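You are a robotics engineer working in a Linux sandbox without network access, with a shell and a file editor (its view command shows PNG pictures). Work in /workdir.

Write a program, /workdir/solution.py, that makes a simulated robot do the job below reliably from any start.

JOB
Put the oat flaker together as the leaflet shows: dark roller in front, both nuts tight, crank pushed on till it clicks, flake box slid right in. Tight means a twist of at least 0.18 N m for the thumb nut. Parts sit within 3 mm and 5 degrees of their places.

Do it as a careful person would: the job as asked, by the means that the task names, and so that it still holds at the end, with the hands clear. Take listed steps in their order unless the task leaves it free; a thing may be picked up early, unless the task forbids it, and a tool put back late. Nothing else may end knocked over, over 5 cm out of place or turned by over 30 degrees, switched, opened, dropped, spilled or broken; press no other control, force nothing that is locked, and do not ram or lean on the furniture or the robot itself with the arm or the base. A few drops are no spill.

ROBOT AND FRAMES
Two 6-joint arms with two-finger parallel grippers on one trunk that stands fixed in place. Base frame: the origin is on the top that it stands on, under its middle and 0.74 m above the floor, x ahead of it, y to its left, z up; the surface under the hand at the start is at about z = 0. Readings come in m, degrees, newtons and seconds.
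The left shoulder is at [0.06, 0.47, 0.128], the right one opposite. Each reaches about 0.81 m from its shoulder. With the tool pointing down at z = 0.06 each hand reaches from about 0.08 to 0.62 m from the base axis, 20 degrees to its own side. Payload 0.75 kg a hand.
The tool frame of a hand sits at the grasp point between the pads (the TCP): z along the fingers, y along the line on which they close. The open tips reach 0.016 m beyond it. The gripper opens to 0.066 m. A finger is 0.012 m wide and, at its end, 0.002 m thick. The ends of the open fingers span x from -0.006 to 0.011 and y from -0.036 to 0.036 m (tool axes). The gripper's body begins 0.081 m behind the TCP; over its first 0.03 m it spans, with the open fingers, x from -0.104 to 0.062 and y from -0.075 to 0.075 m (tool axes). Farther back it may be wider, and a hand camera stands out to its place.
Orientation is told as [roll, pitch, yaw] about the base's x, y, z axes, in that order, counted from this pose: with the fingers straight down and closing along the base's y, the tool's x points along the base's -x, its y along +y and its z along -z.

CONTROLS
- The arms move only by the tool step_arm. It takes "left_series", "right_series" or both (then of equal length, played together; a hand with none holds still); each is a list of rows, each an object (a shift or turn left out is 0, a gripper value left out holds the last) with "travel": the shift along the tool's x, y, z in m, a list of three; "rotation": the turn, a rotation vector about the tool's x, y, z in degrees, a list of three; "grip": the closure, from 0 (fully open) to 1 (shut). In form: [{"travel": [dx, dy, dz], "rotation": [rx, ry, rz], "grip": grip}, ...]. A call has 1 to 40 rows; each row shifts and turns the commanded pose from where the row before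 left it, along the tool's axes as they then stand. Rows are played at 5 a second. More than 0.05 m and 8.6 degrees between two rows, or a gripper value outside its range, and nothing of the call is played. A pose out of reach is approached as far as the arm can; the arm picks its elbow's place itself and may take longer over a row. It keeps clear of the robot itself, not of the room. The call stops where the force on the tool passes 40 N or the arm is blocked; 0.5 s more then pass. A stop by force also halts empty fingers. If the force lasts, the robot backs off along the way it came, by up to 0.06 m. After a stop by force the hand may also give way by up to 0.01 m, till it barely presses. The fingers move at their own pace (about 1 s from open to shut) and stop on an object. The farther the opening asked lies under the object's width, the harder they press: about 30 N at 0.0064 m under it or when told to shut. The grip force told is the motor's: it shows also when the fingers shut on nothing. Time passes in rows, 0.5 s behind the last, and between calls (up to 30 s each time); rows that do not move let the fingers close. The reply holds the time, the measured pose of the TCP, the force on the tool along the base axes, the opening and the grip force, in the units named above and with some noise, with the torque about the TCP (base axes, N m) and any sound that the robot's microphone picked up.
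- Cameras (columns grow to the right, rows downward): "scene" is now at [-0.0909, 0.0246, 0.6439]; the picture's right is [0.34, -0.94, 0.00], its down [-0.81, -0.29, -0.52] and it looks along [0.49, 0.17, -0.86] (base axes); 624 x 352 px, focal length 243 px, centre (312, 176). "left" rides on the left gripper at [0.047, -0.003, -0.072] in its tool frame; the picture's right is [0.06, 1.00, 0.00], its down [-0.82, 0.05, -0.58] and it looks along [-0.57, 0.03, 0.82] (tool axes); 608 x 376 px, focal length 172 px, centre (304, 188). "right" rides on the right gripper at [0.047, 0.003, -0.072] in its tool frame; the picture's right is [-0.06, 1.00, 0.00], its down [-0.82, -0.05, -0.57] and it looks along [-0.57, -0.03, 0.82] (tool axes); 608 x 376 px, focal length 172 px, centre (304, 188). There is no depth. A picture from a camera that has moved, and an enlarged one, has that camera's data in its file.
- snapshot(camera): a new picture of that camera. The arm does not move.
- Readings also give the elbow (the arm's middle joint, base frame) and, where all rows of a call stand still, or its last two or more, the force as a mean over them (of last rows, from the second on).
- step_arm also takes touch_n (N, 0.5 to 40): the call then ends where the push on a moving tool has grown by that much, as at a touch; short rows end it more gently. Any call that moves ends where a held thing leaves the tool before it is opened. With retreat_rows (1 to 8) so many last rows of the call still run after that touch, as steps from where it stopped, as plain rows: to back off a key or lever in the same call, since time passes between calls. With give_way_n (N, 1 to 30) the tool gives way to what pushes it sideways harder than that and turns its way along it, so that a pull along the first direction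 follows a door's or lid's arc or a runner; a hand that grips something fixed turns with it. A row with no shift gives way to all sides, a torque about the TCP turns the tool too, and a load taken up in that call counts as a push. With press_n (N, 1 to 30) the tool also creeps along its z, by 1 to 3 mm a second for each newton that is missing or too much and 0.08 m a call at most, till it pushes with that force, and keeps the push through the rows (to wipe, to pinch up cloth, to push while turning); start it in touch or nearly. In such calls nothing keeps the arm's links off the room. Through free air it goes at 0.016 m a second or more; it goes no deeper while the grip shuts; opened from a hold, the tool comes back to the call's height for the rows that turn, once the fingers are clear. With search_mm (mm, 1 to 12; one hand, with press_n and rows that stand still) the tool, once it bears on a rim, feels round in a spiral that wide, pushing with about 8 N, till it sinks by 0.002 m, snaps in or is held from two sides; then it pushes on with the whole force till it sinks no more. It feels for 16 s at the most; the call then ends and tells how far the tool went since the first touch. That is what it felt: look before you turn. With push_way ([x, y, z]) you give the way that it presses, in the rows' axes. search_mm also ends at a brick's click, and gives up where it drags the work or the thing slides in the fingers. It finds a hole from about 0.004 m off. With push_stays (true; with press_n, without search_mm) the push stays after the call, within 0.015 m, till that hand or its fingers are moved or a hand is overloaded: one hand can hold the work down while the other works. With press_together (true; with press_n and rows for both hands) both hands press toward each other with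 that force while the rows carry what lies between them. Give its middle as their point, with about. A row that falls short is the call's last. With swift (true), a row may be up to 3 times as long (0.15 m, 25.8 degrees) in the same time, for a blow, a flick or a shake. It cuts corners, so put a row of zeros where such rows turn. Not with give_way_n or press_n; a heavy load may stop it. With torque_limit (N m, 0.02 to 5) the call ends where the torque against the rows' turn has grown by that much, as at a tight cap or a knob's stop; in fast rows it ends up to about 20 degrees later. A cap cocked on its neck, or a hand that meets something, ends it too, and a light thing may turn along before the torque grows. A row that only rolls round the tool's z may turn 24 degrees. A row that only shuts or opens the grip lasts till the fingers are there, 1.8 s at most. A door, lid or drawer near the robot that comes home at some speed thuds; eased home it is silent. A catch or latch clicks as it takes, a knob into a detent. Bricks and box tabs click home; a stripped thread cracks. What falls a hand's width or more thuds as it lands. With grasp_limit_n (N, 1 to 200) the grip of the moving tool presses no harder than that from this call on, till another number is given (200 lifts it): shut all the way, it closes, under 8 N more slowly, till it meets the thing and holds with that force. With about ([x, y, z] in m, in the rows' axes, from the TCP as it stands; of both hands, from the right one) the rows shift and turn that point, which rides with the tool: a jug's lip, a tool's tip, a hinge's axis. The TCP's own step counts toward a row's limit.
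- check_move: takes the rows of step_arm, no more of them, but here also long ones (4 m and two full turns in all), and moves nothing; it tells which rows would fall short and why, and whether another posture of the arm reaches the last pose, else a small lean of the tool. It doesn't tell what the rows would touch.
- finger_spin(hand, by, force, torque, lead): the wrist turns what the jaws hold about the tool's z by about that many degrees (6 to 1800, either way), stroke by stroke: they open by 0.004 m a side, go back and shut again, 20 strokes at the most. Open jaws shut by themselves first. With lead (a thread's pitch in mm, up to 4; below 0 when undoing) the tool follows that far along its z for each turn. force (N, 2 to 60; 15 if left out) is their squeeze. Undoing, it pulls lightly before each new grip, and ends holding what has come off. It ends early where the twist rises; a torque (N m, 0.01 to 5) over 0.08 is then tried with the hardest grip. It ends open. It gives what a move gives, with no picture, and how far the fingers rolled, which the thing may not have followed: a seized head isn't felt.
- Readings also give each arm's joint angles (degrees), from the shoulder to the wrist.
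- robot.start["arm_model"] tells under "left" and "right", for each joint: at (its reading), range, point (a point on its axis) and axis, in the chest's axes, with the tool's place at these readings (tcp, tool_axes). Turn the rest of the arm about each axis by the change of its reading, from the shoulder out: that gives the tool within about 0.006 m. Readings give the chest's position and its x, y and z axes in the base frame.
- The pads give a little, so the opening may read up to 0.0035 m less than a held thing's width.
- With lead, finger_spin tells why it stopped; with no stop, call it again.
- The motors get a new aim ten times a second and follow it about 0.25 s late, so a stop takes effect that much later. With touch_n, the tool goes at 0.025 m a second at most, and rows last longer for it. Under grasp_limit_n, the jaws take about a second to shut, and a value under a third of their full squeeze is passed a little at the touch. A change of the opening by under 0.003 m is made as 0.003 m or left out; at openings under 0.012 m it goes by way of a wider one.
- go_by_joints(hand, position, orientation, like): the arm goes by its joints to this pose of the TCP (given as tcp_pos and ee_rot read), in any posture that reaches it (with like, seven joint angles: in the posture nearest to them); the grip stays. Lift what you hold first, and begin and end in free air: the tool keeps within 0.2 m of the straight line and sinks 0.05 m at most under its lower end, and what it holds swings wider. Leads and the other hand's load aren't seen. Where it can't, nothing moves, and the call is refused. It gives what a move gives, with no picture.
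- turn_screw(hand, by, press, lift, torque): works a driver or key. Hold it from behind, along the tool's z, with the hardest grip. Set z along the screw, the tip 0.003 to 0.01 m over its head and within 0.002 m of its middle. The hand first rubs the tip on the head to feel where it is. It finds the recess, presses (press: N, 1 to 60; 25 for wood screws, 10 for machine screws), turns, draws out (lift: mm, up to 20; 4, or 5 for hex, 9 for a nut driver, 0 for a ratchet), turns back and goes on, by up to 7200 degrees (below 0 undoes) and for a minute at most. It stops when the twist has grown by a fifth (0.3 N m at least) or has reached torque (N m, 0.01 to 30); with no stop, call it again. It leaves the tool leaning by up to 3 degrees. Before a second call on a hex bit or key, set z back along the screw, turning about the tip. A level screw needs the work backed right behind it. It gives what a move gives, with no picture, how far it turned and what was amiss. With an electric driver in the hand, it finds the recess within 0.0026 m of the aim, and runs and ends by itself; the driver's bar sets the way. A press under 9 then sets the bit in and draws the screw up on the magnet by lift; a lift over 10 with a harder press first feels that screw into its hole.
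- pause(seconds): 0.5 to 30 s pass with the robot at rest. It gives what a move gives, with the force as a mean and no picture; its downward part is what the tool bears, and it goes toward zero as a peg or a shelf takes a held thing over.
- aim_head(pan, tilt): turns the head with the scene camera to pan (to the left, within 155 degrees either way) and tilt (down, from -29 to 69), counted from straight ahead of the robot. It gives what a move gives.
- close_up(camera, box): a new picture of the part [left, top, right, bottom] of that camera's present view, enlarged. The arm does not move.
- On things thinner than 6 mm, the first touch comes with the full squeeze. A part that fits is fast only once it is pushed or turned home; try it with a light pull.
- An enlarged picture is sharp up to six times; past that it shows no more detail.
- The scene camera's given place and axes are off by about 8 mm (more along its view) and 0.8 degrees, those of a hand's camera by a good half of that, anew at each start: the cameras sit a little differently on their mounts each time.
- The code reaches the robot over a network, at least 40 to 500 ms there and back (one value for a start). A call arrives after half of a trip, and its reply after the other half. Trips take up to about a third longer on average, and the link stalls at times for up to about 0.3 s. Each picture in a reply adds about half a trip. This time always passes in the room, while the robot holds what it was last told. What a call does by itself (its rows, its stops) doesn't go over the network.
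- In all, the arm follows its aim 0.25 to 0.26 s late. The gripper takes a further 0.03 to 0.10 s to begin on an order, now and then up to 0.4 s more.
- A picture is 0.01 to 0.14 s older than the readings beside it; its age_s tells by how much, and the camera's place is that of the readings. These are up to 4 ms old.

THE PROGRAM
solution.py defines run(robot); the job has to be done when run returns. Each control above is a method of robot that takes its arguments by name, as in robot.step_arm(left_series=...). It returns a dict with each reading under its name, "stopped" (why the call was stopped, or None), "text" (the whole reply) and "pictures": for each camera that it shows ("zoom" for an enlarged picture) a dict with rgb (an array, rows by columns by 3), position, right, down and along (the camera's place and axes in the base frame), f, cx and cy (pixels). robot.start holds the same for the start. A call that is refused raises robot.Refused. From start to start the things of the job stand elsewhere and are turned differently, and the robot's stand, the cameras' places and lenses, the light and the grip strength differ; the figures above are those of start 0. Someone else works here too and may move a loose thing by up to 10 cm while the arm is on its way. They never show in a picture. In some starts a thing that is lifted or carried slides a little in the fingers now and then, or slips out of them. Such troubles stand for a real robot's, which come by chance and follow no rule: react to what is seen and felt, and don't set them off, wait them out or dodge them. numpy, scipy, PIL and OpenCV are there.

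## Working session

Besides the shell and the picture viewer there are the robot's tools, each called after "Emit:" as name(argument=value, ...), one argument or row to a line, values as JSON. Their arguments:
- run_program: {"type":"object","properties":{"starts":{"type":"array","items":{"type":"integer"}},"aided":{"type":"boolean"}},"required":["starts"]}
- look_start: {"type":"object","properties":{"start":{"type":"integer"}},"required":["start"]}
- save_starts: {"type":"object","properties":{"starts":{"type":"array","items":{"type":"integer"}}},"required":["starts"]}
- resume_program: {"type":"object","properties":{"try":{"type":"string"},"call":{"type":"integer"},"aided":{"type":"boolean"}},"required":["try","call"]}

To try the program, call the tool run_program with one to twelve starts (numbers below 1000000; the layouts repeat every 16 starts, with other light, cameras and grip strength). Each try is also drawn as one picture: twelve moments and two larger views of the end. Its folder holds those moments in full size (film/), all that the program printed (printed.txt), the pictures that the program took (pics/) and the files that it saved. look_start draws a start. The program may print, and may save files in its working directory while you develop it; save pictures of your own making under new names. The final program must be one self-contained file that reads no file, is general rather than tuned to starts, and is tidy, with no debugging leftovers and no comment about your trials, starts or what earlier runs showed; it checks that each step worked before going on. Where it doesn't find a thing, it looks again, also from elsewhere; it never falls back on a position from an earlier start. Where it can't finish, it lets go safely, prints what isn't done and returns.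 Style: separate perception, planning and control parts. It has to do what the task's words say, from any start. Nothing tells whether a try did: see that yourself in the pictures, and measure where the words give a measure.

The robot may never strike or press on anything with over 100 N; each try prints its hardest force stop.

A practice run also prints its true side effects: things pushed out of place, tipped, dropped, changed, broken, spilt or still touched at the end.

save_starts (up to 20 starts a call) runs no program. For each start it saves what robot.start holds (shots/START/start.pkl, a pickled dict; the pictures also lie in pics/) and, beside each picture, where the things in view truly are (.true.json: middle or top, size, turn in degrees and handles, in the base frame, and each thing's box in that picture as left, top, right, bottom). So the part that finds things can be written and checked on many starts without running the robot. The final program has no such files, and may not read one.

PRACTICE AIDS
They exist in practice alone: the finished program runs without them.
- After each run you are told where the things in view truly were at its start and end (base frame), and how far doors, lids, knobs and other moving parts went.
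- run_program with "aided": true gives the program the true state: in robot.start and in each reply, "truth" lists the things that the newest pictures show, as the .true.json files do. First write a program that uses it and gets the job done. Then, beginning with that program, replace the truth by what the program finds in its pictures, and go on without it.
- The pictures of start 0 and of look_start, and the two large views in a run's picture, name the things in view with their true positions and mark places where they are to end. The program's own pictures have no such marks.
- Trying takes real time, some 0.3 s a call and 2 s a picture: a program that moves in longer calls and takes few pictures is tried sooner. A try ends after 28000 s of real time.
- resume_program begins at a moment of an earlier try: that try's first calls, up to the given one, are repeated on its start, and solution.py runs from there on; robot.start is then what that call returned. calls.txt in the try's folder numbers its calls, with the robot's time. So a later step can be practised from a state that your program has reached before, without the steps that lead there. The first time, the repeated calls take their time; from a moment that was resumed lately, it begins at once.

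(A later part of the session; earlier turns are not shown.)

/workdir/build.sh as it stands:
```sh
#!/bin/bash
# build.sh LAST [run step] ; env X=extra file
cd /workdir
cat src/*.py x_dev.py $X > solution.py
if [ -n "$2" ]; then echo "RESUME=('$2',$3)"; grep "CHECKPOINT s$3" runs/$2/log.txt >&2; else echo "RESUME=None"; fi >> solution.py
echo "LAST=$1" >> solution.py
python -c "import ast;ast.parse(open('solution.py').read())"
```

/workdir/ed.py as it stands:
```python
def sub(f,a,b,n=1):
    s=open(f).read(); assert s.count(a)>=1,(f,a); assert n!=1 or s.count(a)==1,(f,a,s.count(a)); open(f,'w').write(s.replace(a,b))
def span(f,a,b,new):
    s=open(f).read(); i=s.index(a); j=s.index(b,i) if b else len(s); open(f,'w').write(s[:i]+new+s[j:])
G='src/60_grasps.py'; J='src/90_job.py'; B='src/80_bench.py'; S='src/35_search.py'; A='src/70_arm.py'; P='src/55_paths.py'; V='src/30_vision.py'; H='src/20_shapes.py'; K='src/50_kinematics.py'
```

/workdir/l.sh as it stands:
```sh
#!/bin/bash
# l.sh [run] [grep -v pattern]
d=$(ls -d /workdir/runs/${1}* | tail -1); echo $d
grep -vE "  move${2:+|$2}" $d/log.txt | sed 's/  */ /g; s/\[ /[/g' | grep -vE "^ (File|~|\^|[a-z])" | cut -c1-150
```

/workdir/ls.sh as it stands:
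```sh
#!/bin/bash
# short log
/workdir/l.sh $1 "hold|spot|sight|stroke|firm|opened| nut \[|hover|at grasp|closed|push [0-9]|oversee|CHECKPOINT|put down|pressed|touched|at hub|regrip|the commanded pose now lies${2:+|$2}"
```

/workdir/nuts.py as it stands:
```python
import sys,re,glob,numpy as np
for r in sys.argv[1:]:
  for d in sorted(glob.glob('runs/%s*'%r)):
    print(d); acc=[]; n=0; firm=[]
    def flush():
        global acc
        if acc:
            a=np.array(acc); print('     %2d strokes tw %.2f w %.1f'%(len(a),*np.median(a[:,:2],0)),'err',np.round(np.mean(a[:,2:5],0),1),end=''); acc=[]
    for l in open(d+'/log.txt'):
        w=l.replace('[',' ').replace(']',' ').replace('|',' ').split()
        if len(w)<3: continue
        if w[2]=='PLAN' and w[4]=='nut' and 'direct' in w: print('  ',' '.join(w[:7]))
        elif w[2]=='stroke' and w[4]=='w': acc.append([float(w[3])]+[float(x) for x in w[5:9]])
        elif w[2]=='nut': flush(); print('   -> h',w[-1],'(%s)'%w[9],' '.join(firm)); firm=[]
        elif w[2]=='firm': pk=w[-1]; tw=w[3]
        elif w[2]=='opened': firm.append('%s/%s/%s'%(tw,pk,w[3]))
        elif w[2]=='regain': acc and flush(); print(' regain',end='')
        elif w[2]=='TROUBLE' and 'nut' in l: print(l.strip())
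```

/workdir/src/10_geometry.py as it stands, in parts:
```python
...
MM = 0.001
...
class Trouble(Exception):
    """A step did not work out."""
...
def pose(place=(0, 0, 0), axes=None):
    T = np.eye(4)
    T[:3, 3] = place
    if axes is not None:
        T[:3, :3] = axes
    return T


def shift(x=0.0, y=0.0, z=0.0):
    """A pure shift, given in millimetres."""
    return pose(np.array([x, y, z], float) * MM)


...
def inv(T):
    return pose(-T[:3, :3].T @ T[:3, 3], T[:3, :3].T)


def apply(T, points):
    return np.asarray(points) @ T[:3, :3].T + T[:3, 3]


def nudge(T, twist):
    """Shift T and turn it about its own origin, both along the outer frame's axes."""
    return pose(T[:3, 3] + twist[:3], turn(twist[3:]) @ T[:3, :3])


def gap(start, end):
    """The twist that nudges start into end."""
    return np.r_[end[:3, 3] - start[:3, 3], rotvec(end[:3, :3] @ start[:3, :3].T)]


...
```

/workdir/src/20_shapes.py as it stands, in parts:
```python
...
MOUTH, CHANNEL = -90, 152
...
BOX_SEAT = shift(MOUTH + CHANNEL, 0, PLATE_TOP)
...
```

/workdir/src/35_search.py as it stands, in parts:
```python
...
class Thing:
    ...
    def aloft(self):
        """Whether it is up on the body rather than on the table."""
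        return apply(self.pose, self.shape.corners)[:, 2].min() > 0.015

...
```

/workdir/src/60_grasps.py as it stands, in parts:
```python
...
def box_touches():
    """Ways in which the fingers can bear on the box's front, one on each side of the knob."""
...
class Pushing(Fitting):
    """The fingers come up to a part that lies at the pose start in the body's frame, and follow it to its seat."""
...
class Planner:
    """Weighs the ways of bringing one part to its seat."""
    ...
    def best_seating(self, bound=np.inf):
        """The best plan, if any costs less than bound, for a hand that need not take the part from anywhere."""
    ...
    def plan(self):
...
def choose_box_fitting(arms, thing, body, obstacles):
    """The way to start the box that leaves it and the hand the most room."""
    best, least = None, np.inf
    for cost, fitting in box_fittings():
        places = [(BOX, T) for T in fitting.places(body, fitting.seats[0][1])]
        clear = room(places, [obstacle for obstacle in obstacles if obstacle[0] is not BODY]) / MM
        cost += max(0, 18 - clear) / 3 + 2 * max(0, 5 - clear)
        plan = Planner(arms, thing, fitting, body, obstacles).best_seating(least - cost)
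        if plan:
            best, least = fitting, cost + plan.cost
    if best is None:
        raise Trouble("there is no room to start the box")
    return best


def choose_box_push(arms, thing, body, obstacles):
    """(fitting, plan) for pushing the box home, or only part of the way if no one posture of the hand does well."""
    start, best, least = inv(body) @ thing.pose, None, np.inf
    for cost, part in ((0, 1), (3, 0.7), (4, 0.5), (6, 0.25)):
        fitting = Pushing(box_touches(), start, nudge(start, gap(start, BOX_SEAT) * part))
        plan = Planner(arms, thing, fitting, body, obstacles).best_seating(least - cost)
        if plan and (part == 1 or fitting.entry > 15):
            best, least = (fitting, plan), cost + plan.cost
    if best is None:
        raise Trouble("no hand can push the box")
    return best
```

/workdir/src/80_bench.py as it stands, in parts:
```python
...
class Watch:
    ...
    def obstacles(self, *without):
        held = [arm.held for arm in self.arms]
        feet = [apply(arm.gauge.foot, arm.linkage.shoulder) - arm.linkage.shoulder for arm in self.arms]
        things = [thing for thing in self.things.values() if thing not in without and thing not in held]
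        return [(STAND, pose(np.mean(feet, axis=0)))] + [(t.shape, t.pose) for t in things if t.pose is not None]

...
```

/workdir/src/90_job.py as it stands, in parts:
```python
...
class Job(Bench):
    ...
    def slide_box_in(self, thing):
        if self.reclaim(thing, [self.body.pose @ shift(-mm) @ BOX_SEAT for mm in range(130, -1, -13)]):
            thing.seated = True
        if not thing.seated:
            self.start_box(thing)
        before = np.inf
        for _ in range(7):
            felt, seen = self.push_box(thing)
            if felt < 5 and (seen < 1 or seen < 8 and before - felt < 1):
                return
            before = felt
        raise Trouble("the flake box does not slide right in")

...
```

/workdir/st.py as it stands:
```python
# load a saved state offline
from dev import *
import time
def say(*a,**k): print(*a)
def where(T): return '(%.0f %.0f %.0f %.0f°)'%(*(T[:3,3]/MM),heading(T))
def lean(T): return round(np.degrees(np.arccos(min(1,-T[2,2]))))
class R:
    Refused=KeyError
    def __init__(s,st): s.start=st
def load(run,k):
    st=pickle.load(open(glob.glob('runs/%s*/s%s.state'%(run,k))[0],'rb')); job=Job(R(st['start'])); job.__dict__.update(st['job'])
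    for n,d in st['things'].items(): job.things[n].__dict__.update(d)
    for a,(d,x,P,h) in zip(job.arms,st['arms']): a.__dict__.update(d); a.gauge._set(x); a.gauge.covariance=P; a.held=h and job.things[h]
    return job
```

```bash
cd /workdir && python - <<'E'
from ed import *
sub(S,"return apply(self.pose, self.shape.corners)[:, 2].min() > 0.015","return self.pose[2, 3] > 0.06")
E
cat > q9.py <<'E'
from st import *
import collections
for run,k in (('047_start43',8),('044_start35',8),('045_start44',8),('044_start33',8),('045_start42',8)):
  job=load(run,k); thing=job.things['flake box']; body=job.body.pose
  f=choose_box_fitting(job.arms,thing,body,job.obstacles(thing))
  print(run,where(body),CHANNEL-f.release,f.side,'out after strokes',f.release-58, 'stand',np.round(job.obstacles()[0][1][:3,3]/MM))
  for out in (90,75,65,59,54,45,30,10):
    thing.pose=body@shift(-out)@BOX_SEAT; t=time.time()
    try: fit,plan=choose_box_push(job.arms,thing,body,job.obstacles(thing)); s='%s %.1f lean %d entry %.0f'%(plan.arm.side[0],plan.cost,lean(body@plan.grasp.tool),fit.entry)
    except Trouble: s='none'
    print('   %d: %s;'%(out,s),end='')
  print()
E
python q9.py
```

```text
047_start43 (316 -12 0 -1°) 40 -1 out after strokes 54 stand [-0. -9. -1.]
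   90: r 16.7 lean 20 entry 23;   75: r 12.8 lean 0 entry 19;   65: l 5.0 lean 30 entry 16;   59: l 14.7 lean 35 entry 29;   54: l 5.5 lean 35 entry 27;   45: r 2.8 lean 40 entry 31;   30: r 2.9 lean 45 entry 30;   10: l 2.8 lean 50 entry 10;
044_start35 (281 -54 0 -0°) 22 1 out after strokes 72 stand [10. -0.  1.]
   90: l 12.8 lean 0 entry 22;   75: r 6.0 lean 0 entry 19;   65: r 4.5 lean 10 entry 16;   59: r 5.9 lean 20 entry 29;   54: l 10.3 lean 20 entry 27;   45: l 5.4 lean 25 entry 22;   30: r 6.1 lean 35 entry 21;   10: r 5.2 lean 45 entry 10;
045_start44 (320 47 0 0°) 30 -1 out after strokes 64 stand [ 2. -1. -1.]
   90: l 3.9 lean 25 entry 63;   75: l 3.0 lean 30 entry 53;   65: l 3.0 lean 35 entry 46;   59: l 2.9 lean 35 entry 41;   54: l 5.9 lean 40 entry 54;   45: l 0.9 lean 40 entry 23;   30: l 3.0 lean 45 entry 30;   10: l 2.8 lean 50 entry 10;
044_start33 (376 112 0 0°) 30 0 out after strokes 64 stand [ 4. 13. -0.]
   90: l 2.4 lean 40 entry 90;   75: l 2.4 lean 40 entry 75;   65: l 2.4 lean 40 entry 65;   59: l 2.4 lean 40 entry 59;   54: l 2.4 lean 40 entry 54;   45: l 2.4 lean 40 entry 45;   30: l 2.4 lean 40 entry 30;   10: l 2.4 lean 40 entry 10;
045_start42 (376 -45 0 0°) 30 0 out after strokes 64 stand [7. 2. 0.]
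   90: l 3.1 lean 45 entry 90;   75: l 2.8 lean 50 entry 75;   65: l 2.8 lean 50 entry 65;   59: l 2.8 lean 50 entry 59;   54: l 2.8 lean 50 entry 54;   45: l 2.8 lean 60 entry 45;   30: l 2.4 lean 40 entry 30;   10: l 2.4 lean 40 entry 10;
```

```bash
cd /workdir && python - <<'E'
from ed import *
span(G,'''    start, best, least = inv(body) @ thing.pose, None, np.inf''','''    if best is None:
        raise Trouble("no hand can push''','''    start, best, least = inv(body) @ thing.pose, None, np.inf
    rest = gap(start, BOX_SEAT)
    parts = [(cost, mm * MM / rest[0]) for cost, mm in ((3, 45), (3.5, 30), (4.5, 20), (6, 13), (9, 7)) if mm * MM < rest[0]]
    for cost, part in [(0, 1)] + parts:
        fitting = Pushing(box_touches(), start, nudge(start, rest * part))
        plan = Planner(arms, thing, fitting, body, obstacles).best_seating(least - cost)
        if plan:
            best, least = (fitting, plan), cost + plan.cost
''')
sub(J,'''        for _ in range(7):
            felt''','''        for _ in range(9):
            felt''')
E
sed -i "s/(90,75,65,59,54,45,30,10)/(90,80,75,70,65,59,54,45,30,10)/; s/,('044_start33',8),('045_start42',8)//" q9.py; python q9.py
```

```text
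047_start43 (316 -12 0 -1°) 40 -1 out after strokes 54 stand [-0. -9. -1.]
   90: l 6.7 lean 15 entry 7;   80: l 7.9 lean 20 entry 7;   75: l 5.7 lean 25 entry 13;   70: r 4.1 lean 0 entry 13;   65: l 5.0 lean 30 entry 20;   59: l 3.3 lean 30 entry 13;   54: l 5.5 lean 35 entry 20;   45: r 2.8 lean 40 entry 30;   30: r 2.9 lean 45 entry 30;   10: l 2.8 lean 50 entry 10;
044_start35 (281 -54 0 -0°) 22 1 out after strokes 72 stand [10. -0.  1.]
   90: l 12.8 lean 0 entry 30;   80: r 6.3 lean 0 entry 20;   75: r 6.0 lean 0 entry 20;   70: r 6.1 lean 15 entry 30;   65: r 4.9 lean 15 entry 20;   59: l 6.1 lean 20 entry 30;   54: r 4.4 lean 20 entry 20;   45: l 4.6 lean 25 entry 20;   30: l 4.4 lean 30 entry 13;   10: r 5.2 lean 45 entry 10;
045_start44 (320 47 0 0°) 30 -1 out after strokes 64 stand [ 2. -1. -1.]
   90: l 3.4 lean 15 entry 45;   80: l 3.1 lean 25 entry 45;   75: l 3.0 lean 30 entry 45;   70: l 2.9 lean 30 entry 45;   65: l 3.0 lean 35 entry 45;   59: l 5.9 lean 40 entry 59;   54: l 5.9 lean 40 entry 54;   45: l 5.2 lean 45 entry 45;   30: l 3.0 lean 45 entry 30;   10: l 2.8 lean 50 entry 10;
```

```bash
cd /workdir && ./build.sh 9
```

```text
(no output)
```

Emit:
run_program(
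  starts=[46,47,50,55],
)

```text
start 46: the program ran to its end; ended at 1354 s after 687 calls; force stops 0; side effects: none; picture: runs/048_start46/film.png
truly, at the start (base frame, m): dark drive roller middle [0.218, 0.188, 0.026], turned -167.0 degrees; pale roller middle [0.29, 0.214, 0.026], turned -167.0 degrees; bearing keeper middle [0.297, 0.314, 0.024], turned 115.0 degrees; bearing keeper middle [0.339, 0.414, 0.024], turned -88.0 degrees; hopper middle [0.493, -0.19, 0.028], turned 98.0 degrees; flake box middle [0.422, 0.319, 0.022], turned 176.0 degrees; thumb nut middle [0.257, -0.242, 0.007], turned -99.0 degrees; thumb nut middle [0.249, -0.176, 0.007], turned 93.0 degrees; crank middle [0.142, -0.059, 0.01], turned -27.0 degrees; roller rest middle [0.252, 0.205, 0.006], turned -77.0 degrees
truly, at the end (base frame, m): dark drive roller middle [0.351, 0.043, 0.098], turned 180.0 degrees; bearing keeper middle [0.37, 0.01, 0.128], turned -90.0 degrees; hopper middle [0.371, 0.05, 0.18], turned -90.0 degrees; flake box middle [0.343, 0.048, 0.03], turned -90.0 degrees; thumb nut middle [0.446, 0.05, 0.164], turned -102.0 degrees; thumb nut middle [0.294, 0.05, 0.164], turned -91.0 degrees; crank middle [0.35, -0.042, 0.067], turned 180.0 degrees; roller rest middle [0.252, 0.204, 0.006], turned -77.0 degrees; leaflet middle [0.618, 0.323, 0.133], turned -104.0 degrees

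start 47: the program ran to its end; ended at 1232 s after 700 calls; force stops 0; side effects: none; picture: runs/048_start47/film.png
truly, at the start (base frame, m): dark drive roller middle [0.269, 0.265, 0.026], turned -179.0 degrees; pale roller middle [0.344, 0.275, 0.026], turned -179.0 degrees; bearing keeper middle [0.114, 0.129, 0.024], turned 134.0 degrees; bearing keeper middle [0.442, 0.196, 0.024], turned 15.0 degrees; hopper middle [0.383, -0.102, 0.028], turned -22.0 degrees; flake box middle [0.314, 0.458, 0.022], turned 12.0 degrees; thumb nut middle [0.191, -0.199, 0.007], turned 179.0 degrees; thumb nut middle [0.237, -0.203, 0.007], turned -104.0 degrees; crank middle [0.217, -0.056, 0.01], turned -32.0 degrees; roller rest middle [0.305, 0.274, 0.006], turned -89.0 degrees
truly, at the end (base frame, m): bearing keeper middle [0.271, 0.06, 0.128], turned -91.0 degrees; hopper middle [0.27, 0.1, 0.18], turned -90.0 degrees; flake box middle [0.243, 0.1, 0.03], turned -90.0 degrees; thumb nut middle [0.194, 0.1, 0.164], turned -80.0 degrees; thumb nut middle [0.346, 0.1, 0.164], turned 149.0 degrees; crank middle [0.252, 0.008, 0.067], turned 177.0 degrees; roller rest middle [0.305, 0.274, 0.006], turned -89.0 degrees; lid middle [0.62, -0.43, 0.167], turned -90.0 degrees; leaflet middle [0.593, 0.406, 0.133], turned -93.0 degrees; glass storage jar middle [0.62, -0.43, 0.082], turned -90.0 degrees

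start 50: the program ran to its end; ended at 1075 s after 597 calls; force stops 0; side effects: none; picture: runs/048_start50/film.png
truly, at the start (base frame, m): dark drive roller middle [0.307, 0.231, 0.026], turned -172.0 degrees; pale roller middle [0.381, 0.25, 0.026], turned -172.0 degrees; bearing keeper middle [0.106, 0.106, 0.024], turned 170.0 degrees; bearing keeper middle [0.463, 0.029, 0.024], turned 119.0 degrees; hopper middle [0.489, -0.099, 0.028], turned 58.0 degrees; flake box middle [0.356, 0.482, 0.022], turned -13.0 degrees; thumb nut middle [0.142, -0.188, 0.007], turned -61.0 degrees; thumb nut middle [0.339, -0.154, 0.007], turned 14.0 degrees; crank middle [0.231, -0.079, 0.01], turned -31.0 degrees; roller rest middle [0.342, 0.245, 0.006], turned -82.0 degrees; leaflet middle [0.579, 0.313, 0.133], turned -88.0 degrees
truly, at the end (base frame, m): hopper middle [0.32, 0.1, 0.18], turned -90.0 degrees; flake box middle [0.293, 0.1, 0.03], turned -90.0 degrees; thumb nut middle [0.244, 0.1, 0.164], turned 70.0 degrees; thumb nut middle [0.396, 0.1, 0.164], turned 172.0 degrees; crank middle [0.301, 0.008, 0.067], turned 1.0 degrees; roller rest middle [0.342, 0.245, 0.006], turned -82.0 degrees; leaflet middle [0.579, 0.313, 0.133], turned -88.0 degrees; lid middle [0.67, -0.43, 0.167], turned -90.0 degrees

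start 55: the program ran to its end; ended at 1233 s after 614 calls; force stops 0; side effects: none; picture: runs/048_start55/film.png
truly, at the start (base frame, m): dark drive roller middle [0.159, 0.179, 0.026], turned -162.0 degrees; pale roller middle [0.228, 0.211, 0.026], turned -162.0 degrees; bearing keeper middle [0.418, 0.19, 0.024], turned 87.0 degrees; bearing keeper middle [0.484, 0.236, 0.024], turned -99.0 degrees; hopper middle [0.547, -0.222, 0.028], turned 49.0 degrees; flake box middle [0.284, 0.449, 0.022], turned 154.0 degrees; thumb nut middle [0.234, -0.221, 0.007], turned -82.0 degrees; thumb nut middle [0.317, -0.236, 0.007], turned 120.0 degrees; crank middle [0.351, -0.131, 0.01], turned 21.0 degrees; roller rest middle [0.191, 0.199, 0.006], turned -72.0 degrees
truly, at the end (base frame, m): dark drive roller middle [0.351, 0.044, 0.098], turned 0.0 degrees; pale roller middle [0.389, 0.05, 0.098], turned 180.0 degrees; hopper middle [0.37, 0.051, 0.18], turned 90.0 degrees; flake box middle [0.343, 0.049, 0.03], turned -90.0 degrees; thumb nut middle [0.294, 0.05, 0.164], turned 52.0 degrees; thumb nut middle [0.446, 0.05, 0.164], turned 153.0 degrees; crank middle [0.351, -0.042, 0.067], turned 178.0 degrees; roller rest middle [0.192, 0.199, 0.006], turned -72.0 degrees
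```

```bash
cd /workdir; for s in 46 47 50 55; do ./ls.sh 048_start$s " search| down \[|peck 0|examine|PLAN|pushed|body \(|leaflet \(" | tail -32; done; python nuts.py 048 | grep -E "PLAN|/|runs|TROU" | cut -c1-190
```

```text
/workdir/runs/048_start46
357 629 way 5 tight 0.27
384 663 peck 1 [-1. -2. 1.7] aside [-0. -0.2 -0. ] [6.1 -5.1 4.1 0.09 0.09 -0.02]
393 673 peck 1 [-0.5 -0.6 -3.7] aside [0.3 0.7 -0. ] [5. -3.4 0.6 0.09 0.07 -0.04]
404 696 regain [0.6 0.2 -5.9 | 0.69 0.14 -0.14]
408 704 regain [0.7 1.4 3.6 | 0.23 -0.43 0.16]
428 759 regain [1.2 2.1 3.7 | 0.63 -0.60 0.19]
432 767 regain [0.2 -0.5 -6.4 | 0.32 -0.00 -0.04]
442 789 regain [1.4 1.8 -5.7 | 0.16 0.08 -0.05]
449 808 regain [1.0 1.1 -5.4 | 0.30 -0.05 -0.01]
617 1168 !! step_arm heard: snap
619 1170 box fitting 30 0
623 1198 TROUBLE Mishap('the flake box is no longer where it was')
623 1198 box fitting 30 0
637 1239 !! step_arm stopped in row 4 (left hand): the held thing left the tool; the commanded pose is now the measured one
637 1239 STOP stopped in row 4 (left hand): the held thing left the tool; the commanded pose is now the measured one
637 1239 TROUBLE Mishap('the flake box slipped out of the fingers')
638 1240 box fitting 30 0
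651 1278 way 6 tight 0.27
664 1310 in [-0.5 2.7 -1.7 |-0.09 1.01 0.74] [-1.5 4.4 -1.4 -0.01 -0.02 0.04]
678 1330 PUSH left 2.8 73 mm
/workdir/runs/048_start47
634 1078 !! step_arm heard: snap
636 1080 box fitting 30 0
647 1115 way 6 tight 0.40
648 1125 !! step_arm heard: thud / stopped in row 12 (left hand): the held thing left the tool; the commanded pose is now the measured one
648 1125 STOP stopped in row 12 (left hand): the held thing left the tool; the commanded pose is now the measured one
648 1125 TROUBLE Mishap('the flake box slipped out of the fingers')
648 1125 box fitting 30 0
661 1155 way 6 tight 0.41
670 1180 in [-1.8 -0.8 -5.4 | 0.93 1.77 -0.97] [-0.9 2.6 -0.7 0.15 0.03 0.05]
684 1198 PUSH left 1.7 30 mm
691 1212 PUSH left 4.6 32 mm
/workdir/runs/048_start50
448 805 regain [4.2 -3.5 -2.2 |-0.77 -0.90 0.00]
548 973 !! step_arm heard: snap
550 975 box fitting 30 0
563 1007 way 6 tight 0.40
574 1034 in [-0.4 0.7 -0.9 |-0.32 0.17 0.09] [0.4 2.2 -0.5 0.08 0.02 0.03]
588 1054 PUSH left 2.4 71 mm
/workdir/runs/048_start55
567 1116 !! step_arm heard: snap
569 1119 box fitting 40 0
580 1156 way 6 tight 0.46
591 1188 in [0.1 1.9 0.7 | 0.26 -0.12 0.05] [-1.9 2.5 -0.4 0.07 -0.03 0.03]
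605 1208 PUSH left 2.8 62 mm
runs/048_start46
   210 316 PLAN first nut left 2.1
      5 strokes tw 0.05 w 24.5 err [-0.6  0.3  1.1]   -> h 0.48 (0.90) 0.36/0.31/0.02
   339 594 PLAN second nut left 13.5
      5 strokes tw -0.06 w 25.4 err [-1.8 -0.8  1.4]   -> h 0.50 (0.96) 0.17/0.11/0.03 0.19/0.11/0.05 0.23/0.06/0.01 0.19/0.04/0.04 0.39/0.28/0.02
runs/048_start47
   188 278 PLAN first nut left 2.2
      5 strokes tw -0.02 w 24.5 err [ 0.4 -2.  -0.2]   -> h -0.10 (0.89) 0.07/0.05/0.02 0.06/0.02/0.01 0.09/0.03/-0.03 0.08/0.05/-0.01 0.43/0.38/-0.01
   380 630 PLAN second nut left 2.5
      8 strokes tw -0.03 w 24.6 err [ 0.5  2.1 -0.2]   -> h 0.11 (0.90) 0.06/0.05/0.00 0.07/0.04/0.00 0.05/0.03/0.04 -0.00/0.02/0.00 0.03/0.05/0.00 0.05/0.04/0.00 0.25/0.20/0.03 0.37/0.32/0.
runs/048_start50
   213 317 PLAN first nut left 2.1
      2 strokes tw -0.07 w 24.6 err [-0.6 -1.8  0.2]   -> h 0.41 (0.91) 0.09/0.04/-0.01 0.39/0.34/0.04
   368 621 PLAN second nut left 2.2
      3 strokes tw 0.03 w 24.6 err [-0.5 -1.5  0.2]   -> h 0.12 (0.89) 0.03/0.02/0.01 0.20/0.27/0.02 0.42/0.37/-0.03
runs/048_start55
   194 302 PLAN first nut left 2.1
      5 strokes tw -0.08 w 24.4 err [-0.4 -2.7  0.8]   -> h -0.24 (0.79) 0.02/0.00/0.01 0.05/0.00/-0.03 0.03/0.00/0.04 0.05/0.01/-0.03 0.32/0.27/0.01
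   389 666 PLAN second nut left 12.8
      5 strokes tw 0.21 w 25.0 err [0.7 0.5 0.2]   -> h 0.57 (0.96) 0.35/0.31/0.00
```

```bash
cd /workdir && grep -E "^(58[9]|59[0-7]) " runs/047_start43/log.txt | cut -c1-200; echo; grep -E "^(62[0-9]|63[0-9]|64[0-2]) " runs/048_start46/log.txt | cut -c1-200; echo; grep -E "^(63[6-9]|64[0-9]|65[0-3]) " runs/048_start47/log.txt | cut -c1-200; grep -h "hold flake" runs/04[4-8]*/log.txt | cut -c1-140 | awk 'NR%2' | head -50
```

```text
589 1132   spot flake box [ -0.7   1.2  -0.0 | 0.07  0.17 -0.16] 0.58 0.87 438
589 1132   at grasp [ -0.3   1.0  -0.5 | 0.07  0.08 -0.25]
590 1134   closed 57.3 of 58.0
591 1136    move right dq [ 0.   -3.36 -3.2   0.18  6.46  1.2 ] err [ 0.08  0.29  0.32 -0.13 -0.12  0.22] F [-0.6 -0.9 -3.5]
592 1136   hold flake box [ -0.3  -0.0  -0.7 | 0.27 -0.02  0.01] 0.89 [ -0.4  -0.3  -0.9 |-0.07  0.37 -0.20] 0.89 437 w 57.3
593 1139    !! step_arm heard: thud / stopped in row 6 (right hand): the held thing left the tool; the commanded pose is now the measured one
593 1139    STOP stopped in row 6 (right hand): the held thing left the tool; the commanded pose is now the measured one
593 1139 TROUBLE Mishap('the flake box slipped out of the fingers')
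593 1139 box fitting 40 -1
595 1174    move right dq [-66.72 -56.21  39.87  -8.09 -11.58  87.04] err [-2.18 -0.29  0.44  1.23 -0.29 -2.02] F [3.8 1.8 2.6]
597 1174 search flake box [0.78] (55 -150 -0 -127°)
597 1174 PLAN flake box right 3.7 direct lean 32 tilt 0

620 1170 PLAN flake box left 1.2 direct lean 16 tilt 0
621 1192    move right dq [ -23.6   -40.77  -13.45  -86.68   58.43 -115.82] err [-1.41 -0.81  0.55  0.64 -0.26 -1.17] F [ 0.5  0.3 -2.8]
622 1198    move left dq [  2.61  37.69   0.94  17.98 -37.66 148.49] err [ 0.24  1.18  0.12 -0.04  0.19  0.7 ] F [-0.5  0.3  1.8]
623 1198   spot flake box [  4.8  -0.8   1.0 |-0.03  0.00 -0.38] 0.08 0.31 571
623 1198 TROUBLE Mishap('the flake box is no longer where it was')
623 1198 box fitting 30 0
625 1216    move left dq [  -1.42  -38.12   -0.9   -19.01   37.78 -148.02] err [-1.02 -1.2   0.41  0.05 -0.43 -0.91] F [ 1.1  0.7 -2.1]
627 1216 search flake box [0.79] (419 147 -1 -95°)
627 1216 PLAN flake box left 1.2 direct lean 16 tilt 0
628 1227    move left dq [ 12.89  43.85  -7.99  18.39 -37.88 158.79] err [-0.05  1.05 -0.29  0.14  0.36 -0.21] F [-2.7  1.9 -0.2]
629 1227   spot flake box [ -1.0  -0.6   1.4 | 0.31 -0.02  0.46] 0.76 0.88 571
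630 1230    move left dq [ 0.44  0.39  2.87  0.01 -4.36 -0.08] err [ 0.35  0.18 -0.2  -0.34 -0.14  0.41] F [0.7 0.3 1.5]
631 1230   spot flake box [ -0.1  -0.2   0.1 |-0.03  0.05 -0.01] 0.80 0.90 526
632 1232    move left dq [-0.31  2.35  2.72  1.34 -4.69 -2.2 ] err [ 0.19  0.11 -0.19  0.06 -0.16  0.08] F [ 0.6 -0.9  1.9]
633 1232   spot flake box [  0.1  -0.0  -0.1 | 0.05  0.08  0.00] 0.76 0.84 452
633 1232   at grasp [ -1.2   2.4  -0.5 | 0.31  0.24  0.05]
634 1235    move left dq [-0.14 -0.14  0.27 -0.25  0.21  0.11] err [ 0.01 -0.09  0.19 -0.05 -0.09 -0.2 ] F [ 0.3 -0.4  1.9]
635 1235   spot flake box [ -0.1   0.0  -0.0 | 0.05  0.03 -0.01] 0.73 0.83 444
635 1235   at grasp [ -0.3  -0.0   0.3 | 0.07  0.03  0.19]
636 1237   closed 57.3 of 58.0
637 1239    !! step_arm stopped in row 4 (left hand): the held thing left the tool; the commanded pose is now the measured one
637 1239    STOP stopped in row 4 (left hand): the held thing left the tool; the commanded pose is now the measured one
637 1239 TROUBLE Mishap('the flake box slipped out of the fingers')
638 1240 box fitting 30 0
640 1258    move left dq [ -12.08  -43.03    6.15  -18.38   39.69 -158.1 ] err [-0.32 -0.94  0.02  0.43  0.29 -0.22] F [ 1.7 -0.9  1.5]
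642 1258 search flake box [0.79] (406 147 -1 -98°)
642 1258 PLAN flake box left 1.2 direct lean 16 tilt 0

636 1080    move right dq [-3.49 -4.39  6.78  0.14  3.05 -3.16] err [ 0.14 -0.22 -0.26  0.56  0.07 -0.47] F [ 1.8  3.3 -2. ]
636 1080 CHECKPOINT s8 call 636
636 1080 box fitting 30 0
637 1080 PLAN flake box left 1.4 direct lean 16 tilt 0
638 1104    move right dq [ -39.89  -35.58  -21.61 -107.15   70.73 -109.05] err [-1.34 -0.41  0.44  0.83 -0.07 -1.07] F [ 1.   0.2 -2.1]
639 1107    move left dq [  1.56  16.64  26.57 -17.94 -36.08  -2.76] err [-0.62  1.07  0.03  0.08 -0.28 -0.59] F [-0.1  0.9  2. ]
640 1107   spot flake box [ -1.4  -1.9   1.4 |-0.04  0.02  0.30] 0.87 0.92 571
641 1109    move left dq [ 0.97  1.63  2.41 -0.55 -4.55  2.78] err [ 0.41 -0.09  0.06 -0.2   0.25  0.61] F [-0.1  0.   2.5]
642 1109   spot flake box [  0.1  -0.0   0.6 | 0.05  0.01 -0.03] 0.84 0.88 502
643 1112    move left dq [-0.36  4.3   2.45 -0.93 -6.64  1.71] err [ 0.22  0.14 -0.3  -0.01  0.39  0.34] F [1.  0.3 2.2]
644 1112   spot flake box [ -0.2   0.3  -0.5 |-0.15  0.02  0.03] 0.73 0.78 443
644 1112   at grasp [ -0.0   1.0  -0.8 |-0.31 -0.06 -0.06]
645 1114   closed 57.3 of 58.0
646 1115    move left dq [-0.   -5.88 -4.18  1.52  9.65 -3.23] err [-0.17 -0.84  0.64  0.47 -0.53 -0.37] F [ 0.8  0.2 -4.5]
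647 1115   hold flake box [  0.0   0.2  -0.0 |-0.09 -0.07 -0.02] 0.73 [ -4.5   0.9  -0.2 | 1.56  1.49 -0.26] 0.79 443 w 57.3
647 1115    way 6 tight 0.40
648 1125    !! step_arm heard: thud / stopped in row 12 (left hand): the held thing left the tool; the commanded pose is now the measured one
648 1125    STOP stopped in row 12 (left hand): the held thing left the tool; the commanded pose is now the measured one
648 1125 TROUBLE Mishap('the flake box slipped out of the fingers')
648 1125 box fitting 30 0
650 1140    move left dq [-1.8  -6.92 -4.87 15.5   0.34 12.77] err [-0.19 -0.37  0.31  0.11 -0.13 -0.06] F [ 1.1 -0.4 -1. ]
652 1140 search flake box [0.81] (291 567 -1 99°)
652 1140 PLAN flake box left 1.4 direct lean 16 tilt 0
653 1147    move left dq [ -0.77  14.3   28.52 -17.4  -37.39  -7.63] err [ 0.05  0.72 -0.4  -0.16  0.5  -0.13] F [-0.1 -1.1  1.7]
523 934   hold flake box [  0.1  -0.1  -0.2 |-0.15  0.02 -0.02] 0.90 [  0.2  -0.1  -0.2 |-0.47  0.00 -0.11] 0.90 458 w 57.2
528 958   hold flake box [ -0.3   0.1  -0.2 | 0.05  0.19 -0.04] 0.86 [ -0.4   0.1  -0.3 | 0.20  0.28 -0.01] 0.86 459 w 57.2
532 963   hold flake box [ -0.2   0.1  -0.2 | 0.15  0.18 -0.00] 0.85 [ -0.3   0.1  -0.2 | 0.23  0.19  0.02] 0.84 459 w 57.2
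536 967   hold flake box [ -0.4   0.2  -0.1 | 0.27  0.06  0.17] 0.79 [ -0.4   0.7   0.8 | 0.89 -0.97  0.84] 0.81 455 w 57.2
519 998   hold flake box [ -0.3   0.8  -0.1 | 0.04  0.00 -0.22] 0.79 [ -0.4   0.9  -0.1 | 0.37  0.07 -0.26] 0.81 448 w 57.2
537 1067   hold flake box [  1.0   0.5  -0.7 | 0.13 -0.51 -0.08] 0.80 [  1.5   0.5  -0.9 | 0.58 -0.66 -0.04] 0.81 448 w 57.2
541 1073   hold flake box [  1.0   0.5  -0.8 | 0.01 -0.44 -0.09] 0.74 [  1.4   0.4  -0.9 | 0.07 -0.57 -0.06] 0.75 448 w 57.2
545 1078   hold flake box [  2.1   0.4  -0.8 |-0.29 -0.85  0.20] 0.81 [  2.8   0.5  -0.8 |-0.30 -1.13  0.29] 0.81 447 w 57.2
673 1159   hold flake box [ -0.4   0.2  -0.3 | 0.01 -0.07  0.19] 0.79 [ -0.6   0.2  -0.4 | 0.10  0.05  0.17] 0.80 462 w 57.3
678 1177   hold flake box [ -0.6   0.3  -0.2 | 0.15  0.26  0.05] 0.85 [ -0.7   0.3  -0.3 | 0.21  0.31  0.07] 0.85 462 w 57.3
682 1183   hold flake box [ -0.6   0.3  -0.2 | 0.22  0.24  0.09] 0.82 [ -0.6   0.3  -0.2 | 0.30  0.25  0.11] 0.82 462 w 57.3
686 1187   hold flake box [ -0.7   0.3  -0.3 | 0.17  0.28  0.08] 0.84 [ -0.8   0.3  -0.3 | 0.28  0.31  0.12] 0.83 462 w 57.3
682 1260   hold flake box [ -0.8   0.3  -0.8 |-0.03 -0.21 -0.20] 0.73 [ -0.9   0.3  -0.8 |-0.05 -0.16 -0.21] 0.75 453 w 57.2
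686 1266   hold flake box [ -0.5   0.3  -0.7 | 0.04 -0.29 -0.19] 0.74 [ -1.0   0.3  -0.8 | 0.05 -0.15 -0.24] 0.73 453 w 57.2
690 1271   hold flake box [ -1.1   0.3  -0.7 | 0.04 -0.10 -0.23] 0.71 [ -1.3   0.4  -0.8 | 0.01 -0.04 -0.26] 0.72 454 w 57.2
662 1562   hold flake box [  0.2  -0.2  -0.3 |-0.04 -0.04 -0.18] 0.87 [  0.3  -0.2  -0.3 |-0.23 -0.06 -0.24] 0.86 458 w 57.1
563 1125   hold flake box [ -0.7  -0.4  -0.1 |-0.23 -0.14  0.14] 0.78 [ -0.7  -0.5  -0.1 |-0.52 -0.15  0.30] 0.79 461 w 57.2
567 1130   hold flake box [ -0.8  -0.4  -0.0 |-0.03 -0.07  0.07] 0.73 [ -3.2  -0.5   1.6 |-0.26  0.08  0.24] 0.75 458 w 57.2
814 2113   hold flake box [ -0.2  -0.1  -0.2 |-0.11  0.08  0.03] 0.89 [ -0.3  -0.2  -0.2 |-0.37  0.12 -0.04] 0.89 460 w 57.3
819 2141   hold flake box [ -0.4   0.0  -0.2 | 0.02  0.15  0.08] 0.78 [ -0.7   0.1  -0.2 | 0.14  0.28  0.10] 0.76 460 w 57.3
823 2147   hold flake box [ -0.9   0.1  -0.1 | 0.12  0.29  0.09] 0.80 [ -4.8   1.4   1.5 | 0.25  0.39  0.04] 0.81 462 w 57.3
574 1091   hold flake box [ -1.0   0.0  -0.6 | 0.04 -0.31  0.22] 0.77 [ -1.2   0.0  -0.5 |-0.14 -0.23  0.23] 0.77 468 w 57.3
592 1136   hold flake box [ -0.3  -0.0  -0.7 | 0.27 -0.02  0.01] 0.89 [ -0.4  -0.3  -0.9 |-0.07  0.37 -0.20] 0.89 437 w 57.3
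609 1207   hold flake box [ -1.3   1.2  -2.5 |-0.57 -1.65 -0.52] 0.75 [ -1.3   1.3  -2.5 |-0.38 -1.63 -0.74] 0.75 429 w 57.3
613 1212   hold flake box [  0.1   0.2   0.1 |-0.18  0.05 -0.10] 0.68 [  4.7  -0.0  -2.9 |-0.05 -0.38  0.06] 0.73 426 w 57.3
617 1218   hold flake box [ -0.4  -0.1   0.4 |-0.38 -0.12  0.20] 0.68 [ -0.8  -0.3   0.6 |-0.73 -0.13  0.44] 0.71 450 w 57.3
654 1297   hold flake box [ -1.1   0.3   3.1 |-0.30  0.54 -0.07] 0.82 [ -1.2   0.3   3.2 |-0.37  0.55 -0.08] 0.82 446 w 57.3
658 1303   hold flake box [ -0.4   0.0   0.1 |-0.03  0.12  0.03] 0.81 [ -0.5   0.0   0.1 |-0.05  0.13  0.02] 0.81 449 w 57.3
662 1308   hold flake box [ -0.6   0.0   0.1 |-0.06  0.19 -0.01] 0.76 [ -0.6   0.0   0.1 |-0.10  0.20 -0.01] 0.77 449 w 57.3
647 1115   hold flake box [  0.0   0.2  -0.0 |-0.09 -0.07 -0.02] 0.73 [ -4.5   0.9  -0.2 | 1.56  1.49 -0.26] 0.79 443 w 57.3
664 1172   hold flake box [ -0.5   0.2  -0.1 | 0.05  0.28 -0.17] 0.81 [ -0.5   0.2  -0.0 | 0.06  0.29 -0.18] 0.81 444 w 57.3
668 1178   hold flake box [ -0.2   0.1  -0.1 | 0.03  0.19 -0.14] 0.73 [ -0.5   0.2  -0.2 | 0.14  0.32 -0.14] 0.73 444 w 57.3
563 1007   hold flake box [  0.0   0.5  -0.2 | 0.29 -0.15  0.20] 0.73 [  0.4   1.1   0.7 | 1.89 -1.30  1.27] 0.75 474 w 57.2
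568 1027   hold flake box [  0.5   0.4  -0.1 |-0.15 -0.07  0.12] 0.79 [  0.5   0.4  -0.1 |-0.11 -0.07  0.13] 0.79 472 w 57.2
572 1032   hold flake box [  0.1   0.3  -0.1 |-0.11 -0.04  0.10] 0.74 [  0.2   0.4  -0.1 |-0.11 -0.09  0.10] 0.73 472 w 57.2
580 1156   hold flake box [ -0.1  -0.3  -0.0 | 0.17 -0.39 -0.19] 0.88 [ -0.2  -0.4  -0.0 | 0.21 -0.32 -0.17] 0.88 472 w 57.1
585 1180   hold flake box [ -0.4   0.1  -0.4 | 0.21  0.18 -0.15] 0.78 [ -0.8   0.2  -0.4 | 0.51  0.39 -0.06] 0.76 471 w 57.1
589 1186   hold flake box [ -0.6   0.2  -0.4 | 0.26  0.28 -0.21] 0.76 [ -1.1   0.2  -0.4 | 0.72  0.55 -0.02] 0.77 472 w 57.1
```

```bash
cd /workdir && ls && wc -l src/*.py && cat build.sh && cat x_dev.py
```

```text
an1.py
an2.py
an3.py
ba1.py
build.sh
dev.py
dimfit.py
e1.py
e2.py
e3.py
e4.py
e5.py
e6.py
ed.py
grid.py
k1.py
kp.py
l.sh
ls.sh
m.py
mc.py
mont.py
nuts.py
p1.py
p1m.py
p2.py
p3.py
p4.py
p5.py
p6.py
pics
q1.py
q2.py
q3.py
q4.py
q5.py
q6.py
q7.py
q8.py
q9.py
runs
s1.py
s2.py
s3.py
s4.py
shots
solution.py
src
st.py
start0
sv
sv.py
t1.py
t10.py
t11.py
t12.py
t13.py
t2.py
t3.py
t4.py
t5.py
t6.py
t7.py
t8.py
t9.py
tmp
util.py
x_base.py
x_c1.py
x_c2.py
x_c3.py
x_c4.py
x_c5.py
x_c6.py
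x_cm.py
x_dev.py
x_e1.py
x_e2.py
x_i1.py
x_k1.py
x_n1.py
x_n2.py
x_n3.py
x_n4.py
x_n5.py
x_rig.py
x_run.py
    98 src/10_geometry.py
   251 src/20_shapes.py
   297 src/30_vision.py
   152 src/35_search.py
   128 src/50_kinematics.py
   121 src/55_paths.py
   403 src/60_grasps.py
   190 src/70_arm.py
   371 src/80_bench.py
   410 src/90_job.py
  2421 total
#!/bin/bash
# build.sh LAST [run step] ; env X=extra file
cd /workdir
cat src/*.py x_dev.py $X > solution.py
if [ -n "$2" ]; then echo "RESUME=('$2',$3)"; grep "CHECKPOINT s$3" runs/$2/log.txt >&2; else echo "RESUME=None"; fi >> solution.py
echo "LAST=$1" >> solution.py
python -c "import ast;ast.parse(open('solution.py').read())"


import pickle, os, time, traceback
np.set_printoptions(precision=2,suppress=True,linewidth=200)
_log=[]; _n=[0,0.0]; _last=[None]
def fmt(tw): return '[%5.1f %5.1f %5.1f |%5.2f %5.2f %5.2f]'%tuple(np.r_[tw[:3]/MM,tw[3:]/DEG])
def where(T): return '(%.0f %.0f %.0f %.0f°)'%(*(T[:3,3]/MM),heading(T))
def say(*a,level=0):
    s='%d %3.0f '%tuple(_n)+' '.join(map(str,a)); open('log.txt','a').write(s+'\n')
def keep(pic,items,screens,again=False):
    if not again or _last[0] is None or _last[0][0] is not pic: _last[0]=(pic,cv2.resize(pic.rgb[:,:,::-1].astype(np.uint8),None,fx=2,fy=2,interpolation=cv2.INTER_CUBIC))
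    im=_last[0][1]
    for sh,T in items:
        idx=visible_edges(pic,sh,T,screens,most=700)
        for u,v in (pic.project(apply(T,sh.points[idx]))+0.5)*2-0.5: cv2.circle(im,(int(round(u*16)),int(round(v*16))),11,(255,0,0) if sh is BODY else (0,0,255),-1,cv2.LINE_AA,4)
    cv2.imwrite('k%03d.jpg'%_n[0],im)
    pickle.dump(dict(rgb=pic.rgb.astype(np.uint8),camera=pic.camera,f=pic.f,cx=pic.cx+.5,cy=pic.cy+.5,tint=pic.tint,items=[(_name(s),T) for s,T in items],screens=[(_name(s),T,m) for s,T,m in screens]),open('k%03d%s.pkl'%(_n[0],'b'*again),'wb'))
def _name(s):
    for k,v in globals().items():
        if v is s: return k
    return round(s.pieces[0].corners[4:,1].min()*2000-.3)
class Proxy:
    def __init__(s,robot,start): s._r=robot; s.start=start; s.Refused=robot.Refused
    def __getattr__(s,name):
        def f(**k):
            r=getattr(s._r,name)(**k); _n[0]+=1
            if 'time_s' in r: _n[1]=r['time_s']
            extra=[l for l in r['text'].split('\n') if not l.startswith(('stops so far','time_s','left_','right_','chest','head pan','left joints','right joints'))] if name not in('snapshot','close_up') else [l for l in r['text'].split('\n') if any(w in l for w in('sound','heard','click','thud','micro'))]
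            if extra: say('   !!',name,' / '.join(extra))
            return r
        return f
def dump(job,name):
    st=dict(start=job.robot.start,n=list(_n),job={k:v for k,v in job.__dict__.items() if k not in('robot','arms','things','body','wide','trying','gazes','setbacks')},
        things={n:{k:v for k,v in t.__dict__.items() if k in('pose','seated','clues')}|({'plan':(job.arms.index(t.plan.arm),t.plan.grasp.__dict__,t.plan.twin,t.plan.seat)} if getattr(t,'plan',None) else {}) for n,t in job.things.items()},
        arms=[({k:v for k,v in a.__dict__.items() if k not in('robot','linkage','gauge','held')},a.gauge.state,a.gauge.covariance,a.held and a.held.name) for a in job.arms])
    pickle.dump(st,open(name+'.state','wb')); say('CHECKPOINT',name,'call',_n[0])
def restore(robot,path):
    st=pickle.load(open(path,'rb')); job=Job(Proxy(robot,st['start'])); job.__dict__.update(st['job']); _n[:]=st['n']
    for n,d in st['things'].items(): d.pop('plan',0); job.things[n].__dict__.update(d)
    for a,(d,x,P,h) in zip(job.arms,st['arms']): a.__dict__.update(d); a.gauge._set(x); a.gauge.covariance=P; a.held=h and job.things[h]
    for a in job.arms:
        a.clicked=getattr(a,'clicked',False)
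        if a.held and getattr(a,'taken',None) is None: a.taken=a.hold
    if path.endswith('038_start4/s8.state'): job.things['flake box'].pose=job.things['flake box'].pose@shift(75)
    job.picture(None)
    return job
def run(robot):
    if RESUME: job=restore(robot,'/workdir/runs/%s/s%d.state'%RESUME)
    else: job=Job(Proxy(robot,dict(robot.start)))
    try:
        for i,step in enumerate(job.steps().values()):
            if RESUME and i<={20:5,21:6,40:7,41:7,42:7,43:7,44:7,45:7}.get(RESUME[1],RESUME[1]) or i>LAST: continue
            job.insist(step); dump(job,'s%d'%i)
        if 'extra' in globals(): extra(job)
        elif LAST==9: job.stand_back()
    except Exception: 
        say(traceback.format_exc()); print(traceback.format_exc()[-150:])
```

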